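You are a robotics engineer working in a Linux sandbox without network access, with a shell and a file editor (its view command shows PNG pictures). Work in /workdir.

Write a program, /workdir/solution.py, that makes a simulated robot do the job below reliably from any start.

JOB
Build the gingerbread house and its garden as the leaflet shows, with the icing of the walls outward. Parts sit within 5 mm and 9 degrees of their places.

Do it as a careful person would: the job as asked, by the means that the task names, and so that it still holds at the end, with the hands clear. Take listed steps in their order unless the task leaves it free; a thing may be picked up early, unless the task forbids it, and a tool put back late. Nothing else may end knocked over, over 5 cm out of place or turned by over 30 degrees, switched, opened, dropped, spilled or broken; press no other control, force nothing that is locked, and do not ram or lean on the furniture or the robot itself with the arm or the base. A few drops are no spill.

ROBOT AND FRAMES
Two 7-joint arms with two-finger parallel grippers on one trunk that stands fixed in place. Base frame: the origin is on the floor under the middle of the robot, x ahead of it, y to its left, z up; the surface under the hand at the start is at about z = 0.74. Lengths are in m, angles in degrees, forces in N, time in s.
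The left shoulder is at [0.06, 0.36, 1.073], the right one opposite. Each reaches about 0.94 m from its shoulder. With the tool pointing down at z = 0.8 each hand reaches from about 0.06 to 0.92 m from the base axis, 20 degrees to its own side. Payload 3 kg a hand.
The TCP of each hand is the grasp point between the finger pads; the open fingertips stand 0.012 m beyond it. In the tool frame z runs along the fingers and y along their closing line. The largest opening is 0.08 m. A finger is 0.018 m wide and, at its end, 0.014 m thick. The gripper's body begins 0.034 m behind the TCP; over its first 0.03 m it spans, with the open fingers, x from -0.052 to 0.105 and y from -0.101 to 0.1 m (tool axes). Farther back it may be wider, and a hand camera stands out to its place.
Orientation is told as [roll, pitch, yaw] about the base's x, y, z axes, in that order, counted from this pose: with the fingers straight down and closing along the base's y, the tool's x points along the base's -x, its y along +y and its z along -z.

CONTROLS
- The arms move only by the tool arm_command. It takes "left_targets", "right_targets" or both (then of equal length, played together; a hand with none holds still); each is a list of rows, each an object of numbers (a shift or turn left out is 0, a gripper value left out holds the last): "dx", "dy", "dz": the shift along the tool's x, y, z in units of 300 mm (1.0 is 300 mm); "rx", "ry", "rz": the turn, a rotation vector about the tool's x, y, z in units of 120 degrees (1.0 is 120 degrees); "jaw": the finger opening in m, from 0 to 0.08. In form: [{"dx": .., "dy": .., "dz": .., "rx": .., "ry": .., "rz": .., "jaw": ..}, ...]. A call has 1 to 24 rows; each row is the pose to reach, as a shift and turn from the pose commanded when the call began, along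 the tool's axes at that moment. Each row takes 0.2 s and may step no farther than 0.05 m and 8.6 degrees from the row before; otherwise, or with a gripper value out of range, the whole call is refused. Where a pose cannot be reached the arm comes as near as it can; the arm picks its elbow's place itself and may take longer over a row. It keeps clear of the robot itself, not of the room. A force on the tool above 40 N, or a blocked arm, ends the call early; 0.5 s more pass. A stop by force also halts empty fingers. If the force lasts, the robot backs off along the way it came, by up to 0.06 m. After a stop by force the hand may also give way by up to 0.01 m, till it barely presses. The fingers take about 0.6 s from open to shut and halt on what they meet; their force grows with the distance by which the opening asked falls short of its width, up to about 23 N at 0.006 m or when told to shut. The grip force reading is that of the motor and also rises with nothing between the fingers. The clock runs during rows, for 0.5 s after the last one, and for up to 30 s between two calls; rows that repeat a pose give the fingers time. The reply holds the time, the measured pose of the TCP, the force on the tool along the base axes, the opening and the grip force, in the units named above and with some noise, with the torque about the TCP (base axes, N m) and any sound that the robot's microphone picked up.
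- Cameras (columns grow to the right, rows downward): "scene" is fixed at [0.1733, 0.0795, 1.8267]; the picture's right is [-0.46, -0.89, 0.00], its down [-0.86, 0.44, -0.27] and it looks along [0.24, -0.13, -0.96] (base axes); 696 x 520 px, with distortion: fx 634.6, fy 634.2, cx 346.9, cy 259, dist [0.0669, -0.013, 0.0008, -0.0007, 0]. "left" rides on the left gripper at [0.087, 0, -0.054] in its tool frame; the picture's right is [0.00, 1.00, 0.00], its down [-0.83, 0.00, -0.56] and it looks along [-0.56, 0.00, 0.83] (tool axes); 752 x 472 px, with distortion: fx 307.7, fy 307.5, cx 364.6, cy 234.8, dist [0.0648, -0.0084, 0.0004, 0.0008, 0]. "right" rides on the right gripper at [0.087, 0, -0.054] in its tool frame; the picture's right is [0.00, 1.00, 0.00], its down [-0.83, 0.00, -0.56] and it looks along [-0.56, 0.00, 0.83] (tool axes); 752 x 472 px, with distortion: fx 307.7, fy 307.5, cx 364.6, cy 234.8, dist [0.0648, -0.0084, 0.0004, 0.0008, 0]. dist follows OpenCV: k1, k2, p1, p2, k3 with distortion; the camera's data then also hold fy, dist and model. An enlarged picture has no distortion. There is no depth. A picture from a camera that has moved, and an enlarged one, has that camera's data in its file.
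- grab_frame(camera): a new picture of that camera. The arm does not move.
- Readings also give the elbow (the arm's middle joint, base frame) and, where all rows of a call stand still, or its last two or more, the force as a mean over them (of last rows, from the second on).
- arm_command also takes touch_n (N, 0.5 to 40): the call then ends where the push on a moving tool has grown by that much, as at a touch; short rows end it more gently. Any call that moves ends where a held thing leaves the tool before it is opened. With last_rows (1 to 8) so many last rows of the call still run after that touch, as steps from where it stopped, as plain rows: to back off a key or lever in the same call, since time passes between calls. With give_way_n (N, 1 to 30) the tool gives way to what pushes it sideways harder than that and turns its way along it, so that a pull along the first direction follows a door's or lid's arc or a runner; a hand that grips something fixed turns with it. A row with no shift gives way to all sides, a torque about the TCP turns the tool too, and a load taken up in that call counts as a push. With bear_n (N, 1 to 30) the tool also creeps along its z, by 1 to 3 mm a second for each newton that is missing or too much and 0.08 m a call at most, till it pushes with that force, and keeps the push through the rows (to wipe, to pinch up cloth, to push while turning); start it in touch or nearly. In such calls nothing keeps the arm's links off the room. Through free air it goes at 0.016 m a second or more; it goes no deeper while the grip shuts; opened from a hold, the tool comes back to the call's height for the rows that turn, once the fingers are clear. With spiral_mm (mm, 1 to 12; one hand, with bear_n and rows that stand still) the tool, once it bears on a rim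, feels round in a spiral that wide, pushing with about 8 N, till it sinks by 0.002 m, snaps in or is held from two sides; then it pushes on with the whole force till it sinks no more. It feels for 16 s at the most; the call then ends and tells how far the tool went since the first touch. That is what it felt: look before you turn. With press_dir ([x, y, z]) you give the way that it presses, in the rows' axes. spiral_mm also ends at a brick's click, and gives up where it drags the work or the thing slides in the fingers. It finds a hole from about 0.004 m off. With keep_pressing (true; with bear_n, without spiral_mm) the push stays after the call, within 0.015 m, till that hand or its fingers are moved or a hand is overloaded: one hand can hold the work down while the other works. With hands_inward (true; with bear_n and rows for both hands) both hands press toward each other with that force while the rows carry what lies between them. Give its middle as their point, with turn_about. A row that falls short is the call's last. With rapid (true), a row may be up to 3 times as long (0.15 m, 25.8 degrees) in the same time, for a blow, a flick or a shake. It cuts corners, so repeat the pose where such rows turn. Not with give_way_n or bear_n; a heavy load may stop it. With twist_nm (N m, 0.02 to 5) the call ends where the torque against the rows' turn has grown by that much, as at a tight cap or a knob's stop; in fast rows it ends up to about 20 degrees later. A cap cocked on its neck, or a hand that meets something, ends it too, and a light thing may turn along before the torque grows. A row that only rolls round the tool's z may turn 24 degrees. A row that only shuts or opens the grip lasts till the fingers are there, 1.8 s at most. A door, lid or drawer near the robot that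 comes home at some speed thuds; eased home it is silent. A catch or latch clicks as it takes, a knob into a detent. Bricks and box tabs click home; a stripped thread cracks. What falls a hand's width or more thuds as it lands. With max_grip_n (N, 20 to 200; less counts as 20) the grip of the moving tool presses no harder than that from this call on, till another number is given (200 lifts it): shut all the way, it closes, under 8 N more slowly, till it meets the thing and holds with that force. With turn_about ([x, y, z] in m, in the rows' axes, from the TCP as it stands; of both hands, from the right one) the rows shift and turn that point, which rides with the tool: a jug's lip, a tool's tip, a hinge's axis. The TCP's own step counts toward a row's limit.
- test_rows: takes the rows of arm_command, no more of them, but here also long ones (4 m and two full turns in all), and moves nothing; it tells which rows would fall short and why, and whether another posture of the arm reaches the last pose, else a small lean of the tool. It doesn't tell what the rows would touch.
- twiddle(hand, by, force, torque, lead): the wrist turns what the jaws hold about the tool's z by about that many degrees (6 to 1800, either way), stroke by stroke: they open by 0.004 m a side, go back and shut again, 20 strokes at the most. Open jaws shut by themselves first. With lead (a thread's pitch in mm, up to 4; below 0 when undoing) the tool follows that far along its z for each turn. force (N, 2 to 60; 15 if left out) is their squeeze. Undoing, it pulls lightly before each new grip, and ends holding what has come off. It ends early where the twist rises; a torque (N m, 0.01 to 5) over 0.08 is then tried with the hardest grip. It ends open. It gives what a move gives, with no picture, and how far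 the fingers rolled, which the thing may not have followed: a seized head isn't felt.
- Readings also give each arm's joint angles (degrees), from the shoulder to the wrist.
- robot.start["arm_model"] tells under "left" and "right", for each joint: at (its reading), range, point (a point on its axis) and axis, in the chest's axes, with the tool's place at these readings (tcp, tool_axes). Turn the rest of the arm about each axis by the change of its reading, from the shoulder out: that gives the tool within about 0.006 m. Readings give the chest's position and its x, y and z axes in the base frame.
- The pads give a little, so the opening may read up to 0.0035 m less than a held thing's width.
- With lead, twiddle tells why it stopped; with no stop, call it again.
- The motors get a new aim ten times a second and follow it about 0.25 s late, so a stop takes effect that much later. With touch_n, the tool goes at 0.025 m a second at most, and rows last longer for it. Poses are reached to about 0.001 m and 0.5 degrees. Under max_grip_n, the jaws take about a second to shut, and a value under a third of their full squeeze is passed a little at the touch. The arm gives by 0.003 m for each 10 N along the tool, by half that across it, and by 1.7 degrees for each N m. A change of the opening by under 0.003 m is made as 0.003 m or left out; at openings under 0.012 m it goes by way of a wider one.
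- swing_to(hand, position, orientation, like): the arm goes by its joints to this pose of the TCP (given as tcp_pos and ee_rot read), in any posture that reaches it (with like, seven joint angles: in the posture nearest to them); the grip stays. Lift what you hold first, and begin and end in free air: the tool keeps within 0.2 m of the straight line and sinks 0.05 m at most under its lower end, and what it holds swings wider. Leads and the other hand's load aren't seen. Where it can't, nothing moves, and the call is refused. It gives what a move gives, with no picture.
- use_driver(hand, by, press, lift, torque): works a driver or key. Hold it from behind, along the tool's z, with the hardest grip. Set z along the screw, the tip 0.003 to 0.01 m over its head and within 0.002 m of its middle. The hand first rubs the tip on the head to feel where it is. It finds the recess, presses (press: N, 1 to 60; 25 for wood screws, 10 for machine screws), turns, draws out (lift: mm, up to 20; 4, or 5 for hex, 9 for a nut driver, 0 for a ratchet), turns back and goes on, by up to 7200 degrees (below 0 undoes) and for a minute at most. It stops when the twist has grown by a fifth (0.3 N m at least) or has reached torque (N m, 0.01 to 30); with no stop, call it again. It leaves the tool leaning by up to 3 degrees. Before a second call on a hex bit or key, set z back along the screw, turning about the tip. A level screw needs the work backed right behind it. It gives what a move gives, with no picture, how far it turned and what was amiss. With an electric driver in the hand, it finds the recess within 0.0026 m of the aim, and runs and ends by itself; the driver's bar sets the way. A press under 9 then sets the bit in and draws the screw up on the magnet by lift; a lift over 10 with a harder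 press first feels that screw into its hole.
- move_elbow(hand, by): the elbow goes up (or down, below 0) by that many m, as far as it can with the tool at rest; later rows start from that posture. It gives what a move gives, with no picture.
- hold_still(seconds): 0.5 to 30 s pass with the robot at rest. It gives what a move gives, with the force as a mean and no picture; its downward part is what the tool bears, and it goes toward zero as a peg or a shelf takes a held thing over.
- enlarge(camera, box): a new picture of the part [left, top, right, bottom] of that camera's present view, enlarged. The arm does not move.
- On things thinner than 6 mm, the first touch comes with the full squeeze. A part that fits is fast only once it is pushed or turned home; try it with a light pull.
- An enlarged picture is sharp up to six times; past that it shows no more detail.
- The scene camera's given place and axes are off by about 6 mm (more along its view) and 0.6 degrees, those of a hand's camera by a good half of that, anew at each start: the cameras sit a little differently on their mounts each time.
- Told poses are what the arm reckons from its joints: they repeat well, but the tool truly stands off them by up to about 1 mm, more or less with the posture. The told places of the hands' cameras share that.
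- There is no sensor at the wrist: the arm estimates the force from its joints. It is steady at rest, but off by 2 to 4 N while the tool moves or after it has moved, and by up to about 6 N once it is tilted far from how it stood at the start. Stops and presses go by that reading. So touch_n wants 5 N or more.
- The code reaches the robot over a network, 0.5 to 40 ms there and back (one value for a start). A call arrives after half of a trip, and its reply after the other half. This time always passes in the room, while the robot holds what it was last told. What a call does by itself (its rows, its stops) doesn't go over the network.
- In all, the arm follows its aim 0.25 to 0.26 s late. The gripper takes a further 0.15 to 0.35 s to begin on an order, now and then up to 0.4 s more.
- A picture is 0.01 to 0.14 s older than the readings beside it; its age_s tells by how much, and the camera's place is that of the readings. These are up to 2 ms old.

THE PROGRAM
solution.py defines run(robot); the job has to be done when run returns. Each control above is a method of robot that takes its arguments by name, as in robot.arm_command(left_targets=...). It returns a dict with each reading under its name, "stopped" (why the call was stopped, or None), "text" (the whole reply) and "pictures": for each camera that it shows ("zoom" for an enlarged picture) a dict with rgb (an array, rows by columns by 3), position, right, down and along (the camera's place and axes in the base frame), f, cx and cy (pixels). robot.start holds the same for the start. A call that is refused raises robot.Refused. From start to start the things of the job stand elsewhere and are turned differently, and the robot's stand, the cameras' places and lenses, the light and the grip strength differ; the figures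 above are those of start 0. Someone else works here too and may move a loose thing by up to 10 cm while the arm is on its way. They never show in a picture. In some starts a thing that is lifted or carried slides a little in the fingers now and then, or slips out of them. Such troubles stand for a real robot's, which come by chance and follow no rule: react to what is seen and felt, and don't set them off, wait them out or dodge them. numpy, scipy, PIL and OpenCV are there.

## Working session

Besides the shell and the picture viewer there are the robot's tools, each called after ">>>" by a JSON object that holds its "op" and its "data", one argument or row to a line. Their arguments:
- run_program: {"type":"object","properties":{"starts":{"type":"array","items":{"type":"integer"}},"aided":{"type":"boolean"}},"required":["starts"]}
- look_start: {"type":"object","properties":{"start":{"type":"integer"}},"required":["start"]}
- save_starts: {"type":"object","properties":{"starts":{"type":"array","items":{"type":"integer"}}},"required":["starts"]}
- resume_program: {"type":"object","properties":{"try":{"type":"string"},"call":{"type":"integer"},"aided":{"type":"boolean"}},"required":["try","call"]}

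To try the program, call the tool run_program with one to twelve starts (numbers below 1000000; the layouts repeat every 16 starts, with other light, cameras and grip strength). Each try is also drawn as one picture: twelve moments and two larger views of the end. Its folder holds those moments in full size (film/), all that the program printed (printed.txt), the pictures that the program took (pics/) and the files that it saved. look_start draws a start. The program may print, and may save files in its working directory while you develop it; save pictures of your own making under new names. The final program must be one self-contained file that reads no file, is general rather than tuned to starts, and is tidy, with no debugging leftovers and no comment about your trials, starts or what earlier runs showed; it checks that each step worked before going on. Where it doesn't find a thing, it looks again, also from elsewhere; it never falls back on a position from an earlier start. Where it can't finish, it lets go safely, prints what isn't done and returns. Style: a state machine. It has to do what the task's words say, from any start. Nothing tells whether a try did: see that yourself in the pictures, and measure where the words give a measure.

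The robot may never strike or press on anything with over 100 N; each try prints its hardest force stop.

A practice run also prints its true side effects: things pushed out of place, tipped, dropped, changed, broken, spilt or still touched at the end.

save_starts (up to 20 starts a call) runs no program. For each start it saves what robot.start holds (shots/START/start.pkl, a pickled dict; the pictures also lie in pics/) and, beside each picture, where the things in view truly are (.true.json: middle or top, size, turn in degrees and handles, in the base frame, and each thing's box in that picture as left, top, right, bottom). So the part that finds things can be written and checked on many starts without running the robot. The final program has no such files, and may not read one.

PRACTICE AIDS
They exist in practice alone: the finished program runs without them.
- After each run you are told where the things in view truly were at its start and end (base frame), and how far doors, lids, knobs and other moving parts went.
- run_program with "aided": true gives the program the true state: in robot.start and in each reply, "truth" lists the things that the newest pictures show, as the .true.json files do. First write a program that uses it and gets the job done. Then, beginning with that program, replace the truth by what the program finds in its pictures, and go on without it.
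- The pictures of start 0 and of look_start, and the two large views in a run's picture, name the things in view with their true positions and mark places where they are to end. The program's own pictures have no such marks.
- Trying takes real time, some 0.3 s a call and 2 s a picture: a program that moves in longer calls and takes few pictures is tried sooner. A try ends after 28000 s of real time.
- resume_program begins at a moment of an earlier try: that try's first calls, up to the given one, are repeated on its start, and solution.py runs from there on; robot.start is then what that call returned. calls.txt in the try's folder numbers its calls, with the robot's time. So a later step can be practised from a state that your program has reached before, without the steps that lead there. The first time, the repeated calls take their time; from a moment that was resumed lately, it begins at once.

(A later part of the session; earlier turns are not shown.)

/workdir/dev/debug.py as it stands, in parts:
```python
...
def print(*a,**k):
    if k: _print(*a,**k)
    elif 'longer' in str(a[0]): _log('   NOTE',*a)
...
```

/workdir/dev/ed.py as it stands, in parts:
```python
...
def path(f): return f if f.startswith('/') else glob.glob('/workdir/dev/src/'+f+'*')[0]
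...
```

```bash
cd /workdir; tail -3 /tmp/mon.log; sort -k2 -n /tmp/mon.log | tail -2; ls runs/055_start150 runs/055_start150/film; head -3 runs/055_start150/calls.txt; sed -n 60,135p runs/055_start150/calls.txt | cut -c1-150
```

```text
runs/055_start150:
calls.txt
film
film.png
pics
printed.txt
solution.py

runs/055_start150/film:
00_0s.png
01_39s.png
02_62s.png
03_131s.png
04_198s.png
05_248s.png
06_356s.png
07_448s.png
08_637s.png
09_890s.png
10_1005s.png
11_1165s.png
1 1.8 s swing_to
2 3.4 s swing_to
3 4.4 s hold_still
60 83.1 s hold_still
61 83.1 s grab_frame
62 116.5 s arm_command
63 119.0 s swing_to
64 120.9 s arm_command
65 122.0 s hold_still
66 122.0 s enlarge
67 124.2 s arm_command
68 126.3 s arm_command
69 127.8 s arm_command
70 129.7 s arm_command
71 130.8 s arm_command
72 132.6 s swing_to
73 133.9 s arm_command
74 134.6 s arm_command
75 136.2 s arm_command
76 137.5 s arm_command
77 138.8 s arm_command
78 140.5 s swing_to
79 142.1 s swing_to
80 144.0 s swing_to
81 145.0 s hold_still
82 145.1 s grab_frame
83 147.8 s swing_to
84 150.4 s swing_to
85 151.4 s hold_still
86 151.4 s grab_frame
87 155.2 s swing_to
88 158.7 s swing_to
89 159.8 s hold_still
90 159.8 s grab_frame
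91 176.9 s swing_to
92 177.9 s hold_still
93 178.0 s enlarge
94 181.9 s swing_to
95 183.0 s hold_still
96 183.0 s enlarge
97 186.4 s arm_command
98 188.3 s swing_to
99 190.0 s swing_to
100 192.6 s swing_to
101 194.5 s swing_to
102 195.5 s hold_still
103 195.6 s enlarge
104 198.3 s arm_command
105 200.4 s arm_command
106 202.5 s arm_command
107 204.5 s arm_command
108 205.8 s arm_command
109 206.7 s arm_command
110 208.2 s arm_command
111 209.6 s arm_command
112 210.9 s arm_command
113 212.9 s swing_to
114 214.8 s swing_to
115 217.2 s swing_to
116 218.2 s hold_still
117 218.3 s grab_frame
118 220.8 s swing_to
119 223.2 s swing_to
120 224.2 s hold_still
121 224.3 s grab_frame
122 228.0 s swing_to
123 231.5 s swing_to
124 232.5 s hold_still
125 232.6 s grab_frame
126 247.7 s swing_to
127 248.7 s hold_still
128 248.7 s enlarge
129 251.5 s swing_to
130 254.0 s swing_to
131 255.1 s hold_still
132 255.1 s enlarge
133 263.2 s swing_to
134 267.0 s swing_to
135 268.1 s hold_stilltail: cannot open '/tmp/mon.log' for reading: No such file or directory
sort: cannot read: /tmp/mon.log: No such file or directory
```

View /workdir/runs/055_start150/film.png

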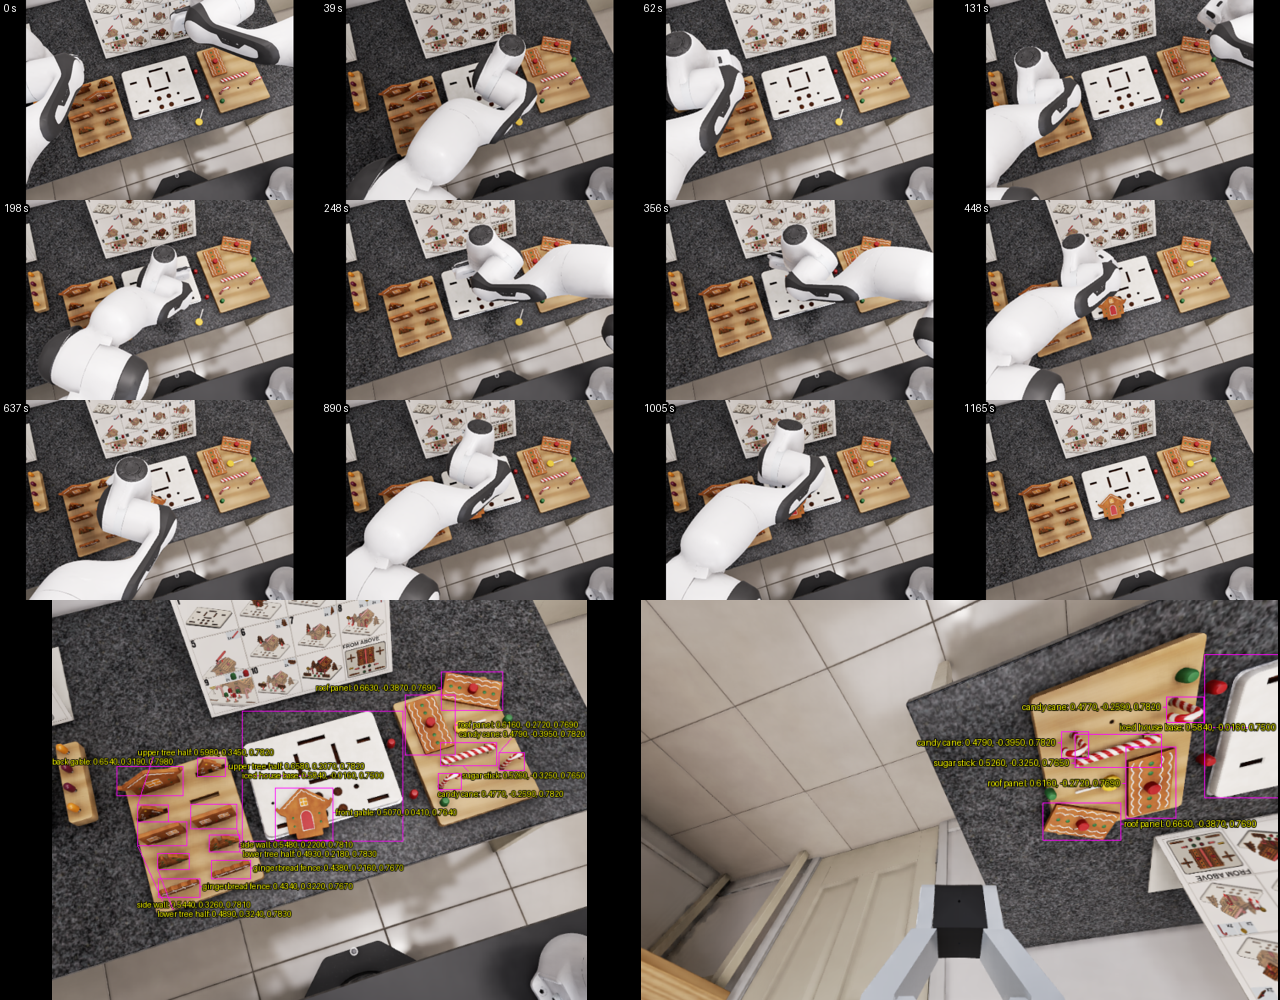

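```bash
cd /workdir; cat dev/callpics.py; awk '{print $1,$2,$4}' runs/055_start150/calls.txt | sed -n 135,260p | awk '{printf "%s:%s:%s  ",$1,int($2),substr($3,1,4)}'; echo; ls runs/055_start150/pics | head -5; ls runs/055_start150/pics | wc -l
```

```text
"""callpics.py RUN call call ... : the raw pictures taken at (or just after) those calls"""
from show import *
d=glob.glob(f'/workdir/runs/*{sys.argv[1]}')[-1]
calls=[l.split() for l in open(d+'/calls.txt') if l[0].isdigit()]
ns=[int(l[0]) for l in calls if l[3] in('grab_frame','enlarge')]
fs=sorted((g for g in glob.glob(d+'/pics/*.png') if '/000_' not in g),key=lambda g:int(os.path.basename(g).split('_')[0]))
ims=[]
for a in sys.argv[2:]:
    k=int(np.searchsorted(ns,int(a))); im=cv2.resize(cv2.imread(fs[k]),(500,314)); cv2.putText(im,str(ns[k])+os.path.basename(fs[k]),(4,16),0,.55,(0,255,255),2); ims.append(im)
while len(ims)%3: ims.append(0*ims[0])
cv2.imwrite('/workdir/pics/a.png',np.vstack([np.hstack(ims[i:i+3]) for i in range(0,len(ims),3)]))
135:268:hold  136:268:grab  137:269:hold  138:269:grab  139:271:swin  140:273:swin  141:274:hold  142:274:grab  143:277:swin  144:279:swin  145:280:hold  146:280:grab  147:284:swin  148:287:swin  149:288:hold  150:288:grab  151:302:swin  152:303:hold  153:303:enla  154:306:swin  155:308:swin  156:309:hold  157:309:enla  158:319:arm_  159:321:swin  160:322:hold  161:322:enla  162:324:arm_  163:326:arm_  164:329:arm_  165:331:arm_  166:332:arm_  167:334:swin  168:337:arm_  169:338:hold  170:338:grab  171:340:arm_  172:341:arm_  173:342:arm_  174:344:arm_  175:345:arm_  176:349:swin  177:350:hold  178:350:enla  179:355:swin  180:356:hold  181:356:enla  182:381:arm_  183:382:swin  184:383:hold  185:383:grab  186:385:arm_  187:387:arm_  188:393:arm_  189:398:arm_  190:399:arm_  191:400:arm_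  192:401:arm_  193:402:arm_  194:403:arm_  195:405:swin  196:407:swin  197:410:swin  198:411:hold  199:411:grab  200:414:swin  201:416:swin  202:417:hold  203:417:grab  204:422:swin  205:425:swin  206:426:hold  207:426:grab  208:441:swin  209:442:hold  210:442:enla  211:445:swin  212:447:swin  213:448:hold  214:448:enla  215:455:arm_  216:458:swin  217:461:swin  218:462:hold  219:462:enla  220:464:arm_  221:466:arm_  222:467:arm_  223:469:arm_  224:471:arm_  225:472:arm_  226:473:arm_  227:477:swin  228:478:hold  229:478:enla  230:480:swin  231:483:swin  232:484:hold  233:484:enla  234:492:swin  235:495:swin  236:497:swin  237:498:hold  238:498:grab  239:499:hold  240:499:grab  241:502:swin  242:504:swin  243:505:hold  244:505:grab  245:507:swin  246:510:swin  247:511:hold  248:511:grab  249:514:swin  250:518:swin  251:519:hold  252:519:grab  253:537:swin  254:538:hold  255:538:enla  256:542:swin  257:543:hold  258:543:enla  259:547:swin  260:551:swin  
000_left.json
000_left.png
000_right.json
000_right.png
000_scene.json
254
```

```bash
cd /workdir/dev; python callpics.py 055_start150 66 82 93 96 103 117 128 153 161 170 178 181 185 199 210 214 219 229
```

```text
(no output)
```

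View /workdir/pics/a.png

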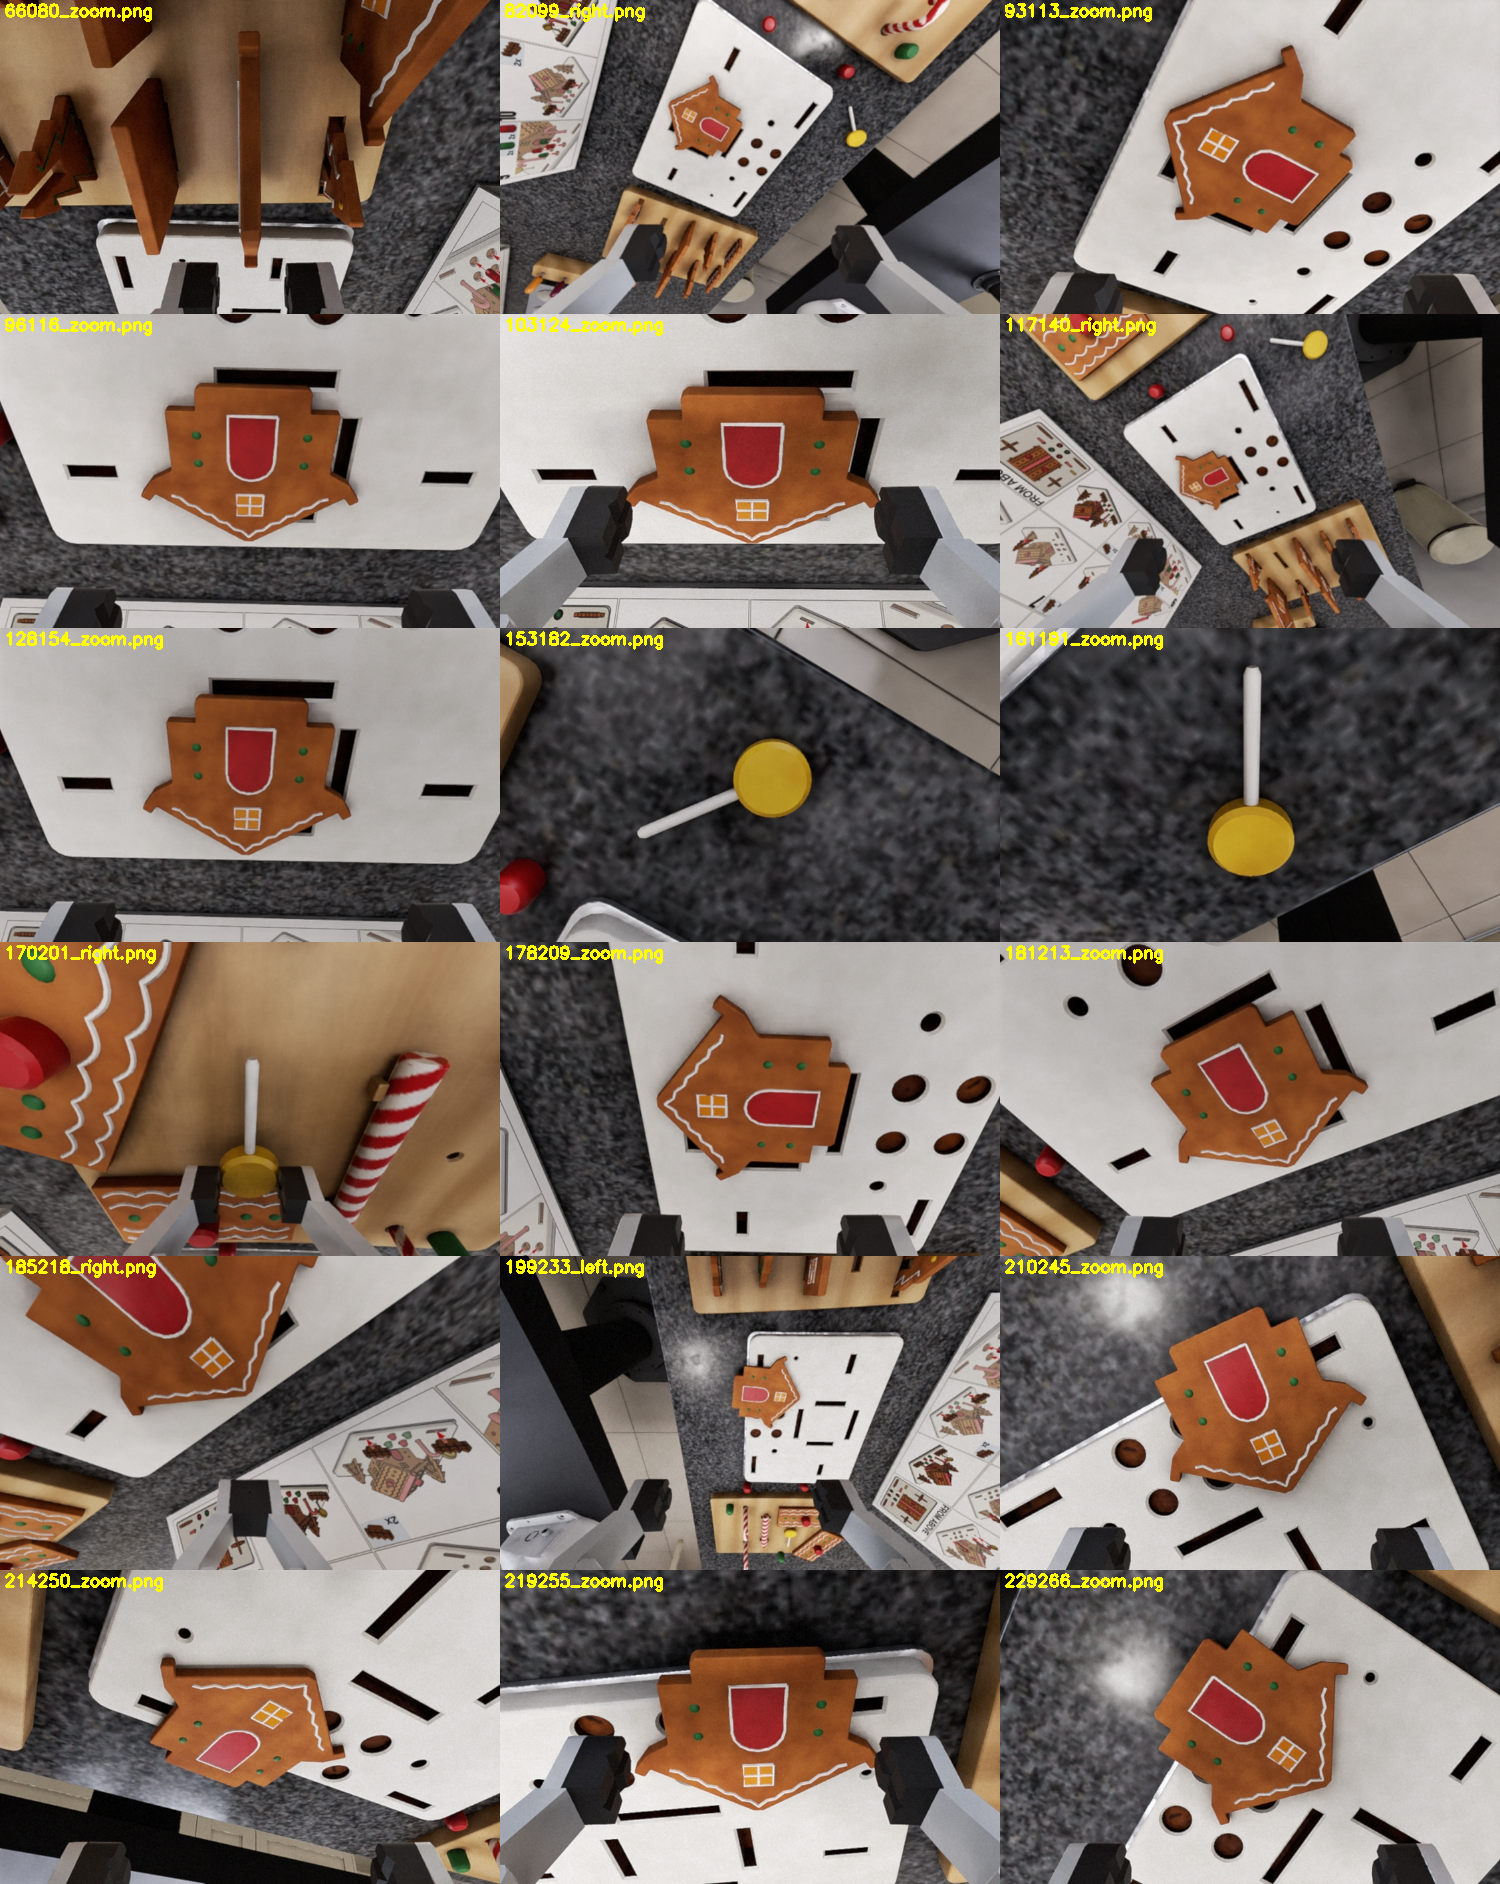

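```bash
cd /workdir/dev; awk '{print $1,$2,$4}' ../runs/055_start142/calls.txt | sed -n 60,400p | awk '{printf "%s%s ",(substr($3,1,4)=="arm_"?"a":substr($3,1,4)=="swin"?"s":substr($3,1,4)=="hold"?"":$1 substr($3,1,1)),""}' | tr -s ' '; echo; grep -c . ../runs/055_start142/calls.txt
```

```text
60g s 63e s 66e a s 70e a a a a a s 78e s 81e a s s 86e a a a a a s a 95g a a a a a a a s a 106e a a a a a s a 115g a a 119g a a a 124g a s s s s 131e s s 135e a s a 140e a a a a s a s a 150g a a 154g a a a 159g a a s 164e a a a a a s s a 174g a a a 179g a a a 184g a a a 189g a s s s 195e s 198e a s 202e a a a a s a s a 212g a a a 217g a a a a 223g a a a 228g s a 232e s 235e s 238e s 241e a s 245e a a a a a s a 254g a a a 259g a a a a a a s a 269g a 272g s s 276e s a 280e 282g a a a 287g a a a 292g 294e a a a 299g 301e s s 305e s 308e s s s 313e s s 317e a s 321e a a a a a s a 330g a a a a a 337g a s a 342e s s 346e a s s 351e a a a a a s s s s a 363g a a a a a s s a 373e s s 377e s s 381e s s 385e a s s a 391e a a a a a a a a s 
630
```

View /workdir/runs/055_start142/film.png

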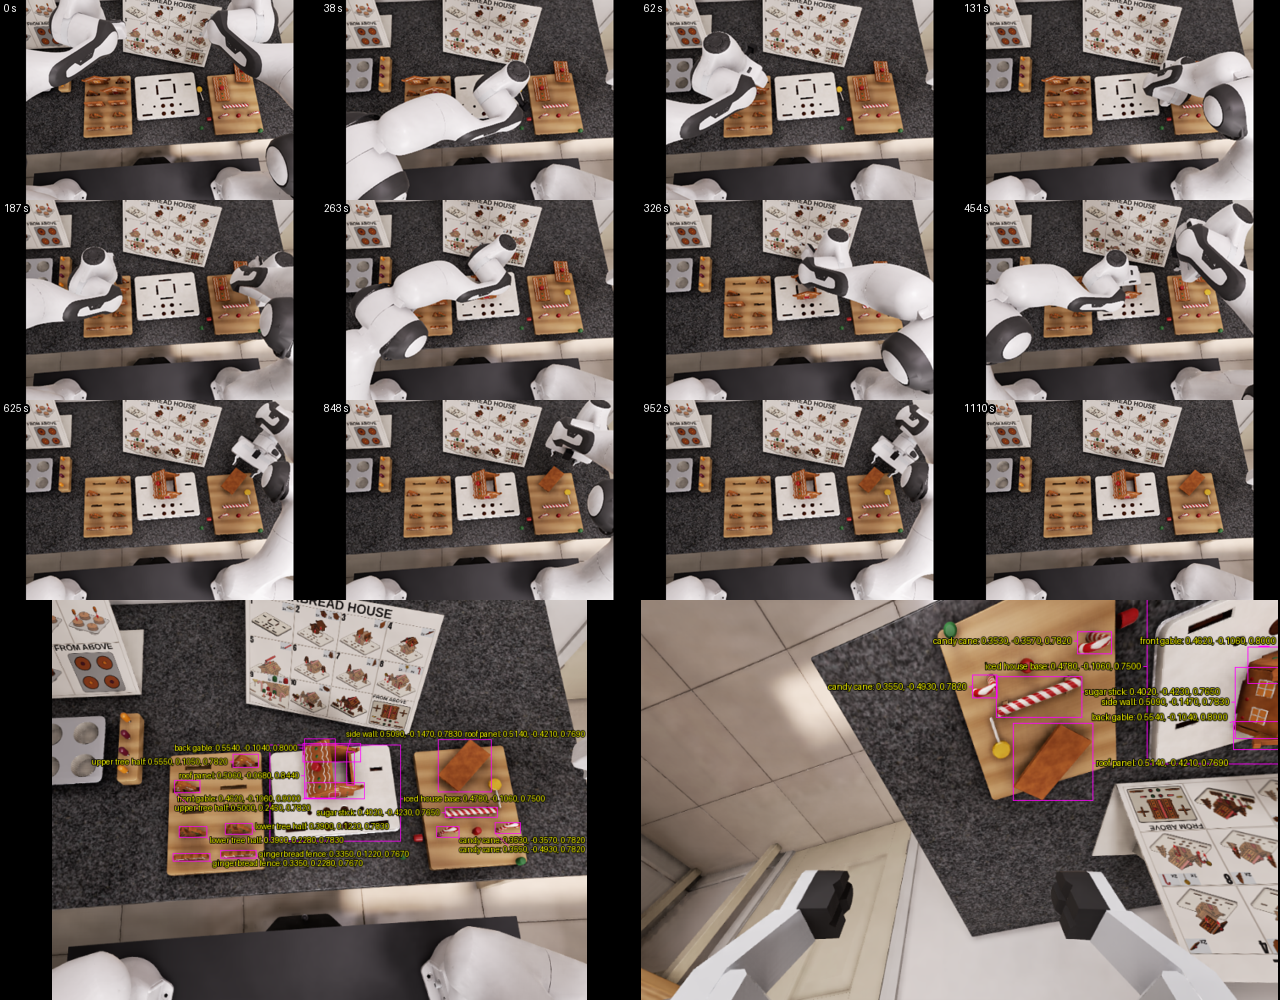

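```bash
cd /workdir/dev; python callpics.py 055_start142 202 212 217 223 228 232 235 241 245 254 259 269 276 301 305 351 363 377 385 391 402
```

```text
(no output)
```

View /workdir/pics/a.png

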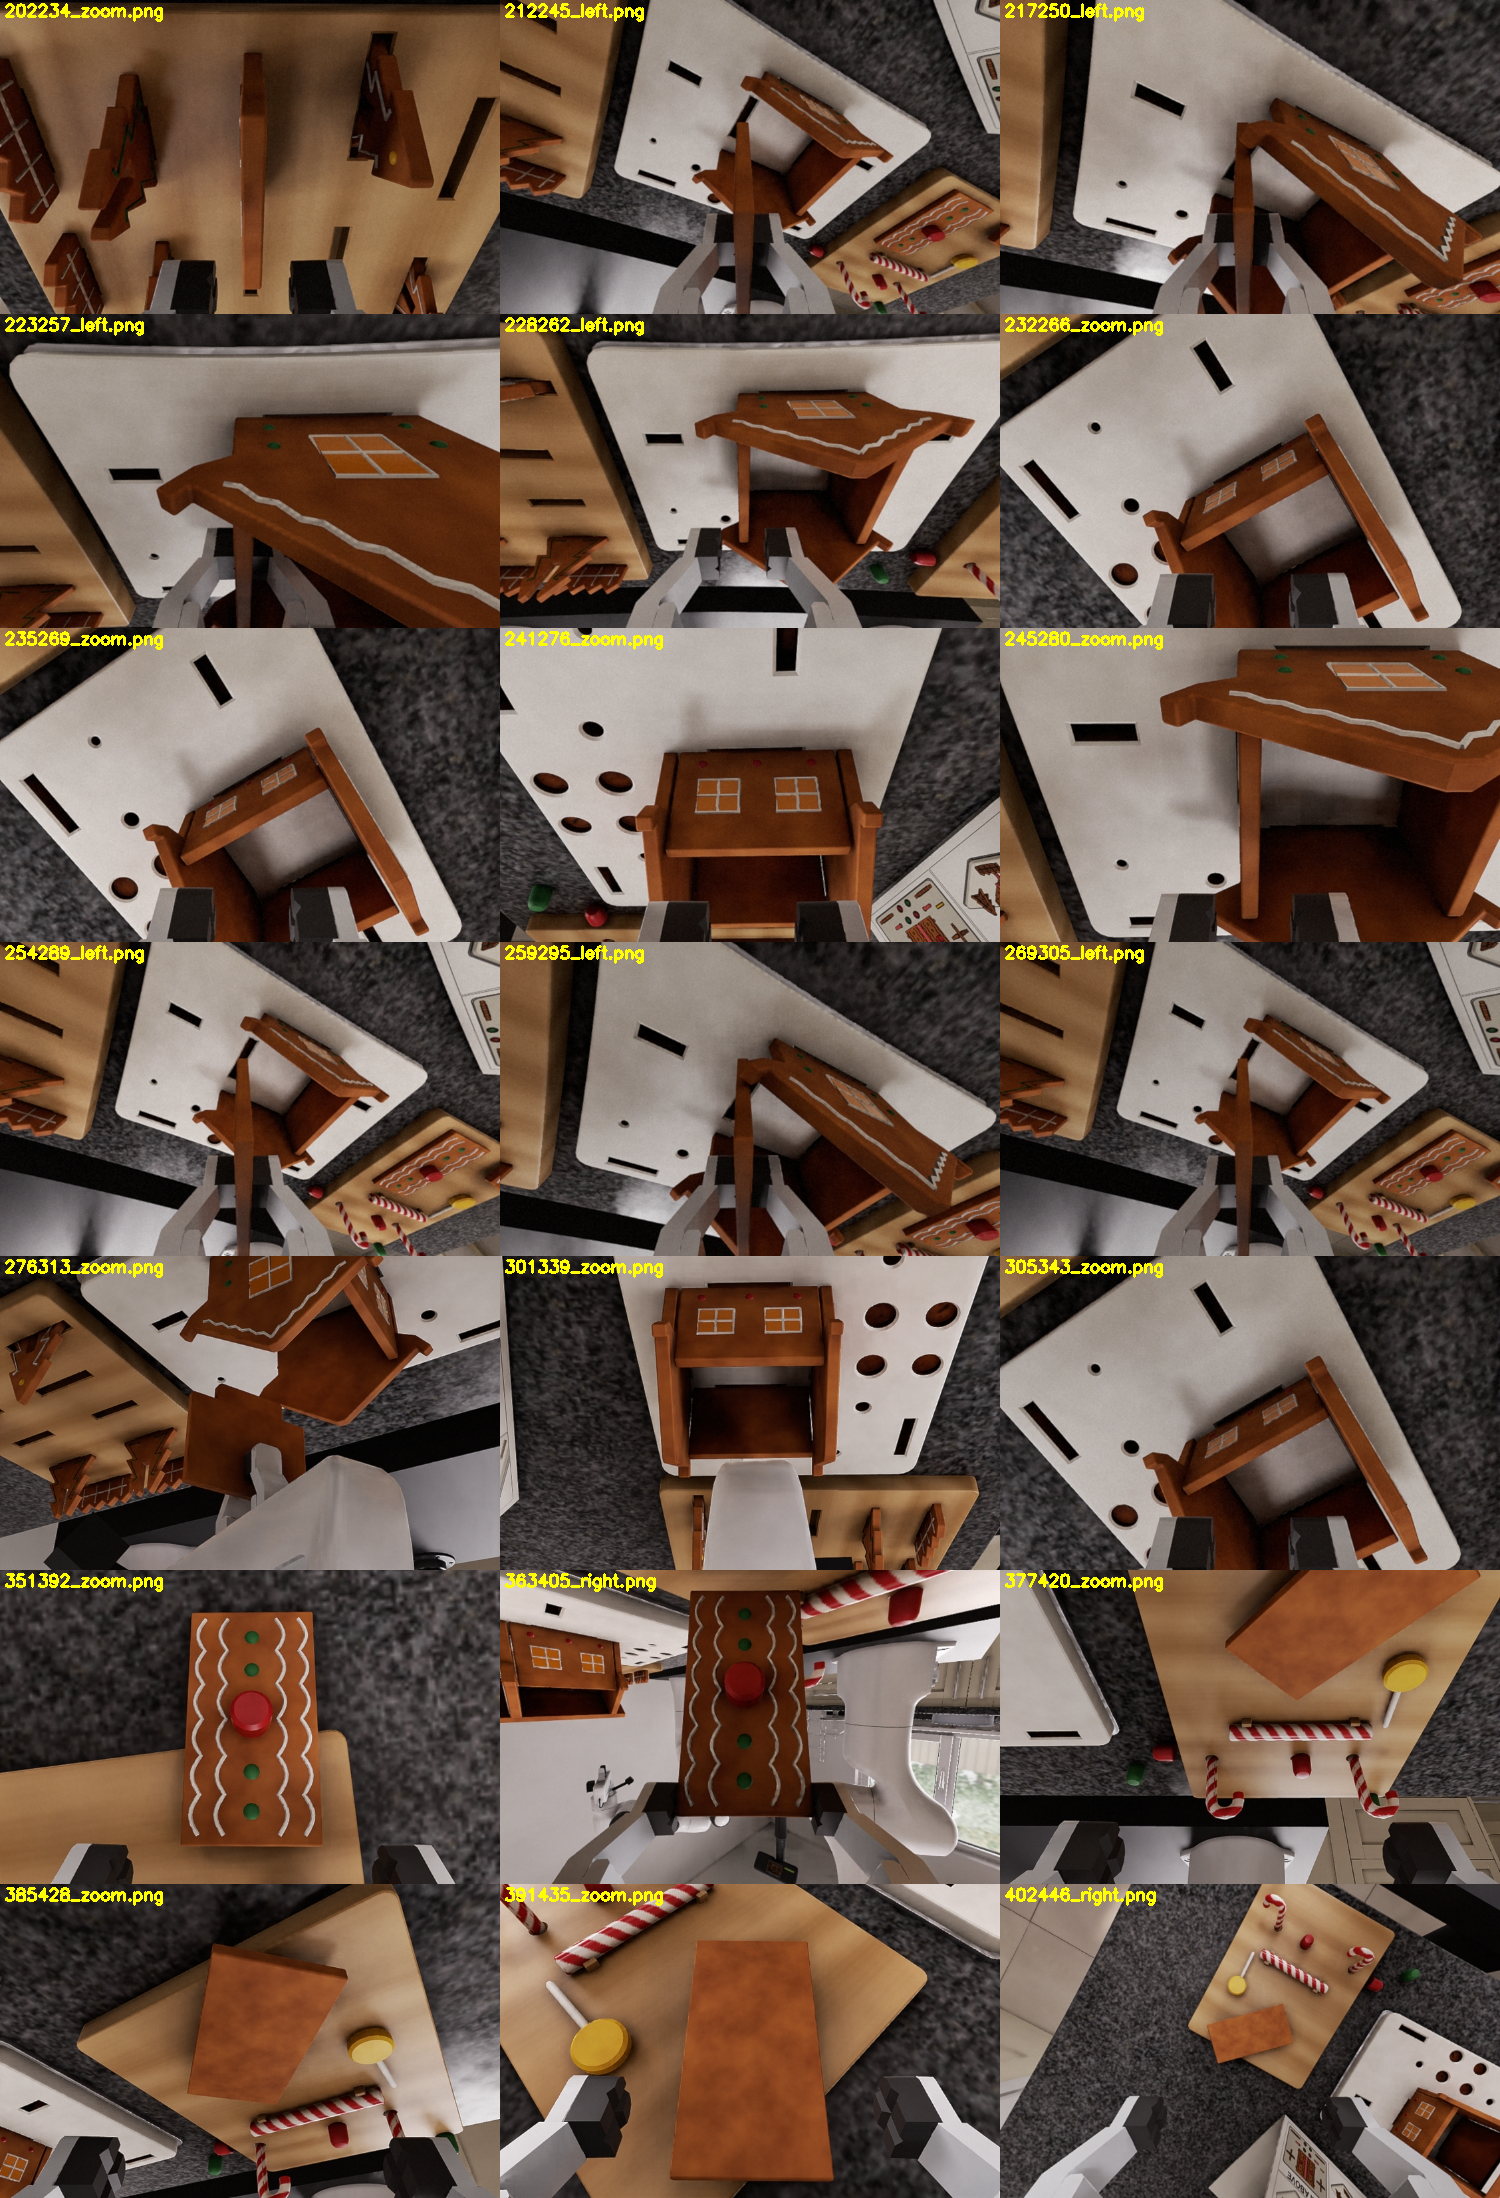

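```bash
cd /workdir; cp solution.py dev/final_055.py; cat > solution.py <<'E'
def run(robot):
    s = robot.start
    print({k: v for k, v in s.items() if "grip" in k or "wrist_force" in k})
E
```

```text
(no output)
```

>>> {"op": "resume_program", "data": {
  "try": "055_start150",
  "call": 106
}}

```text
start 150: the program ran to its end; ended at 203 s after 0 calls; force stops 0; side effects: house front is still touched; picture: runs/056_start150/film.png
truly, at the start (base frame, m): iced house base middle [0.584, -0.016, 0.75], turned -91.0 degrees; back gable middle [0.654, 0.319, 0.798], turned -88.0 degrees; front gable middle [0.602, 0.233, 0.798], turned -88.0 degrees; side wall middle [0.544, 0.326, 0.781], turned -88.0 degrees; side wall middle [0.548, 0.22, 0.781], turned -88.0 degrees; lower tree half middle [0.489, 0.324, 0.783], turned -88.0 degrees; gingerbread fence middle [0.434, 0.322, 0.767], turned -88.0 degrees; lower tree half middle [0.493, 0.218, 0.783], turned -88.0 degrees; gingerbread fence middle [0.438, 0.216, 0.767], turned -88.0 degrees; upper tree half middle [0.658, 0.207, 0.782], turned -88.0 degrees; roof panel middle [0.616, -0.272, 0.769], turned -89.0 degrees; candy cane middle [0.477, -0.259, 0.782], turned -89.0 degrees; upper tree half middle [0.598, 0.345, 0.782], turned -88.0 degrees; roof panel middle [0.663, -0.387, 0.769], turned 150.0 degrees; candy cane middle [0.479, -0.395, 0.782], turned -89.0 degrees; sugar stick middle [0.526, -0.325, 0.765], turned -89.0 degrees
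truly, at the end (base frame, m): iced house base middle [0.584, -0.016, 0.75], turned -91.0 degrees; back gable middle [0.654, 0.319, 0.798], turned -88.0 degrees; front gable middle [0.624, -0.028, 0.764], turned -92.0 degrees; side wall middle [0.544, 0.326, 0.781], turned -88.0 degrees; side wall middle [0.548, 0.22, 0.781], turned -88.0 degrees; upper tree half middle [0.658, 0.207, 0.782], turned -88.0 degrees; roof panel middle [0.616, -0.272, 0.769], turned -89.0 degrees; candy cane middle [0.477, -0.259, 0.782], turned -89.0 degrees; upper tree half middle [0.598, 0.345, 0.782], turned -88.0 degrees; roof panel middle [0.663, -0.387, 0.769], turned 150.0 degrees; candy cane middle [0.479, -0.395, 0.782], turned -89.0 degrees; sugar stick middle [0.526, -0.325, 0.765], turned -89.0 degrees; red gumdrop middle [0.481, -0.189, 0.75], turned 171.0 degrees; green gumdrop middle [0.442, -0.238, 0.768], turned 22.0 degrees; red gumdrop middle [0.604, -0.182, 0.75], turned 115.0 degrees; green gumdrop middle [0.574, -0.432, 0.768], turned 32.0 degrees
{'left_wrist_force': [0.6, 0.9, 0.8], 'left_grip_width': 0.0563, 'left_gripper_force': 36.8, 'right_wrist_force': [-0.7, -0.6, 0.2], 'right_grip_width': 0.08, 'right_gripper_force': 0.0}
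```

>>> {"op": "resume_program", "data": {
  "try": "055_start150",
  "call": 108
}}

```text
start 150: the program ran to its end; ended at 206 s after 0 calls; force stops 0; side effects: none; picture: runs/057_start150/film.png
truly, at the start (base frame, m): iced house base middle [0.584, -0.016, 0.75], turned -91.0 degrees; back gable middle [0.654, 0.319, 0.798], turned -88.0 degrees; front gable middle [0.602, 0.233, 0.798], turned -88.0 degrees; side wall middle [0.544, 0.326, 0.781], turned -88.0 degrees; side wall middle [0.548, 0.22, 0.781], turned -88.0 degrees; lower tree half middle [0.489, 0.324, 0.783], turned -88.0 degrees; gingerbread fence middle [0.434, 0.322, 0.767], turned -88.0 degrees; lower tree half middle [0.493, 0.218, 0.783], turned -88.0 degrees; gingerbread fence middle [0.438, 0.216, 0.767], turned -88.0 degrees; upper tree half middle [0.658, 0.207, 0.782], turned -88.0 degrees; roof panel middle [0.616, -0.272, 0.769], turned -89.0 degrees; candy cane middle [0.477, -0.259, 0.782], turned -89.0 degrees; upper tree half middle [0.598, 0.345, 0.782], turned -88.0 degrees; roof panel middle [0.663, -0.387, 0.769], turned 150.0 degrees; candy cane middle [0.479, -0.395, 0.782], turned -89.0 degrees; sugar stick middle [0.526, -0.325, 0.765], turned -89.0 degrees
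truly, at the end (base frame, m): iced house base middle [0.584, -0.016, 0.75], turned -91.0 degrees; back gable middle [0.654, 0.319, 0.798], turned -88.0 degrees; front gable middle [0.624, -0.028, 0.764], turned -92.0 degrees; side wall middle [0.544, 0.326, 0.781], turned -88.0 degrees; lower tree half middle [0.489, 0.324, 0.783], turned -88.0 degrees; upper tree half middle [0.658, 0.207, 0.782], turned -88.0 degrees; roof panel middle [0.616, -0.272, 0.769], turned -89.0 degrees; candy cane middle [0.477, -0.259, 0.782], turned -89.0 degrees; upper tree half middle [0.598, 0.345, 0.782], turned -88.0 degrees; roof panel middle [0.663, -0.387, 0.769], turned 150.0 degrees; candy cane middle [0.479, -0.395, 0.782], turned -89.0 degrees; sugar stick middle [0.526, -0.325, 0.765], turned -89.0 degrees; red gumdrop middle [0.481, -0.189, 0.75], turned 171.0 degrees; green gumdrop middle [0.442, -0.238, 0.768], turned 22.0 degrees; red gumdrop middle [0.604, -0.182, 0.75], turned 115.0 degrees; green gumdrop middle [0.574, -0.432, 0.768], turned 32.0 degrees
{'left_wrist_force': [0.0, 1.4, -0.7], 'left_grip_width': 0.0512, 'left_gripper_force': 0.0, 'right_wrist_force': [-0.7, -0.6, 0.2], 'right_grip_width': 0.08, 'right_gripper_force': 0.0}
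```

```bash
cd /workdir; cat > solution.py <<'E'
import re
def run(robot):
    def show(tag, r): print(tag, r["left_grip_width"], r["left_gripper_force"], r["left_wrist_force"], r["left_tcp_pos"], r["left_ee_rot"], r.get("stopped"))
    show("s", robot.start)
    robot.enlarge(camera="left", box=[190, 200, 560, 432])
    show("g", robot.arm_command(left_targets=[{"jaw": .0563}] * 3, max_grip_n=20))
    robot.enlarge(camera="left", box=[190, 200, 560, 432])
    robot.grab_frame(camera="left")
    show("h", robot.hold_still(seconds=1))
    for k in range(4):
        show("up", robot.arm_command(left_targets=[{"dz": -2.5 / 300}]))
        robot.enlarge(camera="left", box=[190, 200, 560, 432])
E
```

```text
(no output)
```

>>> {"op": "resume_program", "data": {
  "try": "055_start150",
  "call": 105
}}

```text
start 150: the program ran to its end; ended at 207 s after 13 calls; force stops 0; side effects: house front is still touched; picture: runs/058_start150/film.png
truly, at the start (base frame, m): iced house base middle [0.584, -0.016, 0.75], turned -91.0 degrees; back gable middle [0.654, 0.319, 0.798], turned -88.0 degrees; front gable middle [0.602, 0.233, 0.798], turned -88.0 degrees; side wall middle [0.544, 0.326, 0.781], turned -88.0 degrees; side wall middle [0.548, 0.22, 0.781], turned -88.0 degrees; lower tree half middle [0.489, 0.324, 0.783], turned -88.0 degrees; gingerbread fence middle [0.434, 0.322, 0.767], turned -88.0 degrees; lower tree half middle [0.493, 0.218, 0.783], turned -88.0 degrees; gingerbread fence middle [0.438, 0.216, 0.767], turned -88.0 degrees; upper tree half middle [0.658, 0.207, 0.782], turned -88.0 degrees; roof panel middle [0.616, -0.272, 0.769], turned -89.0 degrees; candy cane middle [0.477, -0.259, 0.782], turned -89.0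 degrees; upper tree half middle [0.598, 0.345, 0.782], turned -88.0 degrees; roof panel middle [0.663, -0.387, 0.769], turned 150.0 degrees; candy cane middle [0.479, -0.395, 0.782], turned -89.0 degrees; sugar stick middle [0.526, -0.325, 0.765], turned -89.0 degrees
truly, at the end (base frame, m): iced house base middle [0.584, -0.016, 0.75], turned -91.0 degrees; back gable middle [0.654, 0.319, 0.798], turned -88.0 degrees; front gable middle [0.624, -0.028, 0.769], turned -92.0 degrees; side wall middle [0.544, 0.326, 0.781], turned -88.0 degrees; upper tree half middle [0.658, 0.207, 0.782], turned -88.0 degrees; roof panel middle [0.616, -0.272, 0.769], turned -89.0 degrees; candy cane middle [0.477, -0.259, 0.782], turned -89.0 degrees; upper tree half middle [0.598, 0.345, 0.782], turned -88.0 degrees; roof panel middle [0.663, -0.387, 0.769], turned 150.0 degrees; candy cane middle [0.479, -0.395, 0.782], turned -89.0 degrees; sugar stick middle [0.526, -0.325, 0.765], turned -89.0 degrees; red gumdrop middle [0.481, -0.189, 0.75], turned 171.0 degrees; green gumdrop middle [0.442, -0.238, 0.768], turned 22.0 degrees; red gumdrop middle [0.604, -0.182, 0.75], turned 115.0 degrees; green gumdrop middle [0.574, -0.432, 0.768], turned 32.0 degrees; lollipop middle [0.408, -0.134, 0.745], turned -126.0 degrees
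s 0.074 0.0 [0.7, 1.0, 1.0] [0.5731, -0.0263, 0.7741] [-0.1, 0.5, -1.5] None
g 0.056 35.2 [0.7, 0.8, 0.8] [0.5731, -0.0264, 0.7742] [-0.2, 0.5, -1.5] stopped in row 3 (left hand): the held thing left the tool; the commanded pose is now the measured one
h 0.0563 0.2 [0.9, 1.0, 0.8] [0.5731, -0.0263, 0.7742] [-0.2, 0.5, -1.5] None
up 0.0565 0.7 [0.9, -0.2, -0.2] [0.573, -0.026, 0.7762] [-0.2, 0.5, -1.5] None
up 0.0565 0.3 [0.1, 0.4, -0.2] [0.5728, -0.0261, 0.7789] [-0.2, 0.5, -1.5] None
up 0.0565 1.0 [1.2, 1.6, 0.5] [0.5732, -0.026, 0.7821] [-0.2, 0.5, -1.5] None
up 0.0565 1.0 [1.5, 2.6, 0.7] [0.5731, -0.0261, 0.7842] [-0.2, 0.5, -1.5] None
```

```bash
cd /workdir; cat > dev/lastpics.py <<'E'
import cv2,glob,sys,numpy as np,os
d=glob.glob(f'/workdir/runs/*{sys.argv[1]}')[-1]; n=int(sys.argv[2])
fs=sorted(glob.glob(d+'/pics/*.png'),key=lambda g:int(os.path.basename(g).split('_')[0]))[-n:]
ims=[cv2.putText(cv2.resize(cv2.imread(f),(500,314)),os.path.basename(f),(4,16),0,.55,(0,255,255),2) for f in fs]
while len(ims)%3: ims.append(0*ims[0])
cv2.imwrite('/workdir/pics/a.png',np.vstack([np.hstack(ims[i:i+3]) for i in range(0,len(ims),3)]))
E
python dev/lastpics.py 058_start150 6
```

```text
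(no output)
```

View /workdir/pics/a.png

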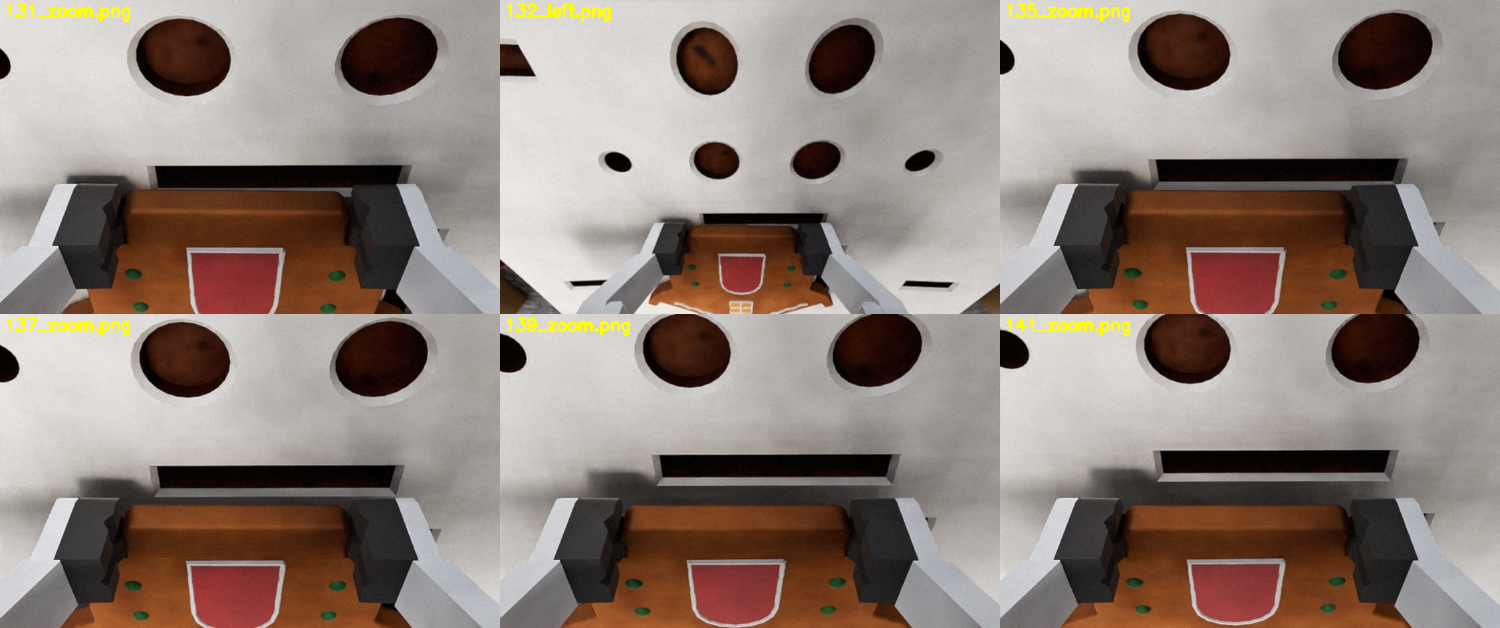

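```bash
cd /workdir; grep -H "opening .* width" runs/*/log.txt | awk '{w=$NF; if (w>23) print $1,$3,$5,$7}' | awk '{split($1,a,"/"); printf "%s o%s s%s w%.1f\n",a[2],$2,$3,$4}' | awk '$4!="w29.3" && $4!="w33.8"' | tail -50 | column -c 200; echo; grep -h "opening .* width" runs/04[5-9]*/log.txt runs/05*/log.txt | awk '{w=sprintf("%.1f",$NF); n[w]++; o[w]+=$2; s[w]+=$4; if($4>mx[w])mx[w]=$4; if(!(w in mn)||$4<mn[w])mn[w]=$4} END{for(w in n) print w,n[w],o[w]/n[w],s[w]/n[w],mn[w],mx[w]}' | sort -n; grep -h "closed to" runs/*/log.txt | sort | uniq -c
```

```text
8.0 239 7.1954 14.7071 2 32
9.5 1 8.9 26 26 26
9.8 47 9.29574 11.7021 7 27
10.0 19 9.17895 10.8947 4 21
13.8 1 13 11 11 11
14.0 27 13.2296 13.7778 10 20
17.5 118 15.8356 9.16102 0 18
20.0 50 18.42 10.2 7 13
28.0 3 26.2667 8.33333 8 9
29.3 37 27.627 9.37838 7 13
29.8 4 27.8 8.5 8 9
33.8 2 33.15 16.5 16 17
44.0 3 41.8 8 8 8
60.0 1 57.3 7 7 7
62.0 2 59.4 5 5 5
66.0 2 63.95 5.5 5 6
      4    SETBACK the fingers closed to 0 mm
      5    SETBACK the fingers closed to 14 mm
      1    SETBACK the fingers closed to 15 mm
      1    SETBACK the fingers closed to 17 mm
      1    SETBACK the fingers closed to 2 mm
      3    SETBACK the fingers closed to 33 mm
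      1    SETBACK the fingers closed to 55 mmbash: column: command not found
```

```bash
cd /workdir; cat > solution.py <<'E'
def run(robot):
    def show(tag, r): print(tag, r["clock"], r["left_grip_width"], r["left_gripper_force"], r.get("stopped"))
    show("s", robot.start)
    for w in (.066, .063, .060, .057):
        show(w, robot.arm_command(left_targets=[{"jaw": w}] * 3, max_grip_n=20))
        show("h", robot.hold_still(seconds=1))
    for k in range(2):
        show("up", robot.arm_command(left_targets=[{"dz": -10 / 300}]))
    show("h", robot.hold_still(seconds=1))
    robot.enlarge(camera="left", box=[190, 200, 560, 432])
E
```

```text
(no output)
```

>>> {"op": "resume_program", "data": {
  "try": "055_start150",
  "call": 105
}}

```text
start 150: the program ran to its end; ended at 214 s after 12 calls; force stops 0; side effects: house front is still touched; picture: runs/059_start150/film.png
truly, at the start (base frame, m): iced house base middle [0.584, -0.016, 0.75], turned -91.0 degrees; back gable middle [0.654, 0.319, 0.798], turned -88.0 degrees; front gable middle [0.602, 0.233, 0.798], turned -88.0 degrees; side wall middle [0.544, 0.326, 0.781], turned -88.0 degrees; side wall middle [0.548, 0.22, 0.781], turned -88.0 degrees; lower tree half middle [0.489, 0.324, 0.783], turned -88.0 degrees; gingerbread fence middle [0.434, 0.322, 0.767], turned -88.0 degrees; lower tree half middle [0.493, 0.218, 0.783], turned -88.0 degrees; gingerbread fence middle [0.438, 0.216, 0.767], turned -88.0 degrees; upper tree half middle [0.658, 0.207, 0.782], turned -88.0 degrees; roof panel middle [0.616, -0.272, 0.769], turned -89.0 degrees; candy cane middle [0.477, -0.259, 0.782], turned -89.0 degrees; upper tree half middle [0.598, 0.345, 0.782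], turned -88.0 degrees; roof panel middle [0.663, -0.387, 0.769], turned 150.0 degrees; candy cane middle [0.479, -0.395, 0.782], turned -89.0 degrees; sugar stick middle [0.526, -0.325, 0.765], turned -89.0 degrees
truly, at the end (base frame, m): iced house base middle [0.584, -0.016, 0.75], turned -91.0 degrees; back gable middle [0.654, 0.319, 0.798], turned -88.0 degrees; front gable middle [0.623, -0.028, 0.774], turned -92.0 degrees; side wall middle [0.544, 0.326, 0.781], turned -88.0 degrees; lower tree half middle [0.489, 0.324, 0.783], turned -88.0 degrees; upper tree half middle [0.658, 0.207, 0.782], turned -88.0 degrees; roof panel middle [0.616, -0.272, 0.769], turned -89.0 degrees; candy cane middle [0.477, -0.259, 0.782], turned -89.0 degrees; upper tree half middle [0.598, 0.345, 0.782], turned -88.0 degrees; roof panel middle [0.663, -0.387, 0.769], turned 150.0 degrees; candy cane middle [0.479, -0.395, 0.782], turned -89.0 degrees; sugar stick middle [0.526, -0.325, 0.765], turned -89.0 degrees; red gumdrop middle [0.481, -0.189, 0.75], turned 171.0 degrees; green gumdrop middle [0.442, -0.238, 0.768], turned 22.0 degrees; red gumdrop middle [0.604, -0.182, 0.75], turned 115.0 degrees; green gumdrop middle [0.574, -0.432, 0.768], turned 32.0 degrees
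s 200.4 0.074 0.0 None
0.066 201.7 0.066 0.1 None
h 203.3 0.066 0.1 None
0.063 204.4 0.063 0.0 None
h 205.9 0.063 0.0 None
0.06 207.0 0.06 0.4 None
h 208.6 0.06 0.3 None
0.057 209.8 0.053 22.5 stopped in row 3 (left hand): the held thing left the tool; the commanded pose is now the measured one
h 211.3 0.057 1.0 None
up 212.1 0.057 1.1 None
up 212.8 0.057 0.7 None
h 214.3 0.057 1.5 None
```

```bash
cd /workdir; cat > solution.py <<'E'
def run(robot):
    def show(tag, r): print(tag, r["clock"], r["left_grip_width"], r["left_gripper_force"], r.get("stopped"))
    show("s", robot.start)
    for w in (.063, .060, .057):
        show(w, robot.arm_command(left_targets=[{"jaw": w}] * 1, max_grip_n=200))
        show("h", robot.hold_still(seconds=.5))
        show("h", robot.hold_still(seconds=1))
    for k in range(2):
        show("up", robot.arm_command(left_targets=[{"dz": -10 / 300}]))
    show("h", robot.hold_still(seconds=1))
    robot.enlarge(camera="left", box=[190, 200, 560, 432])
E
```

```text
(no output)
```

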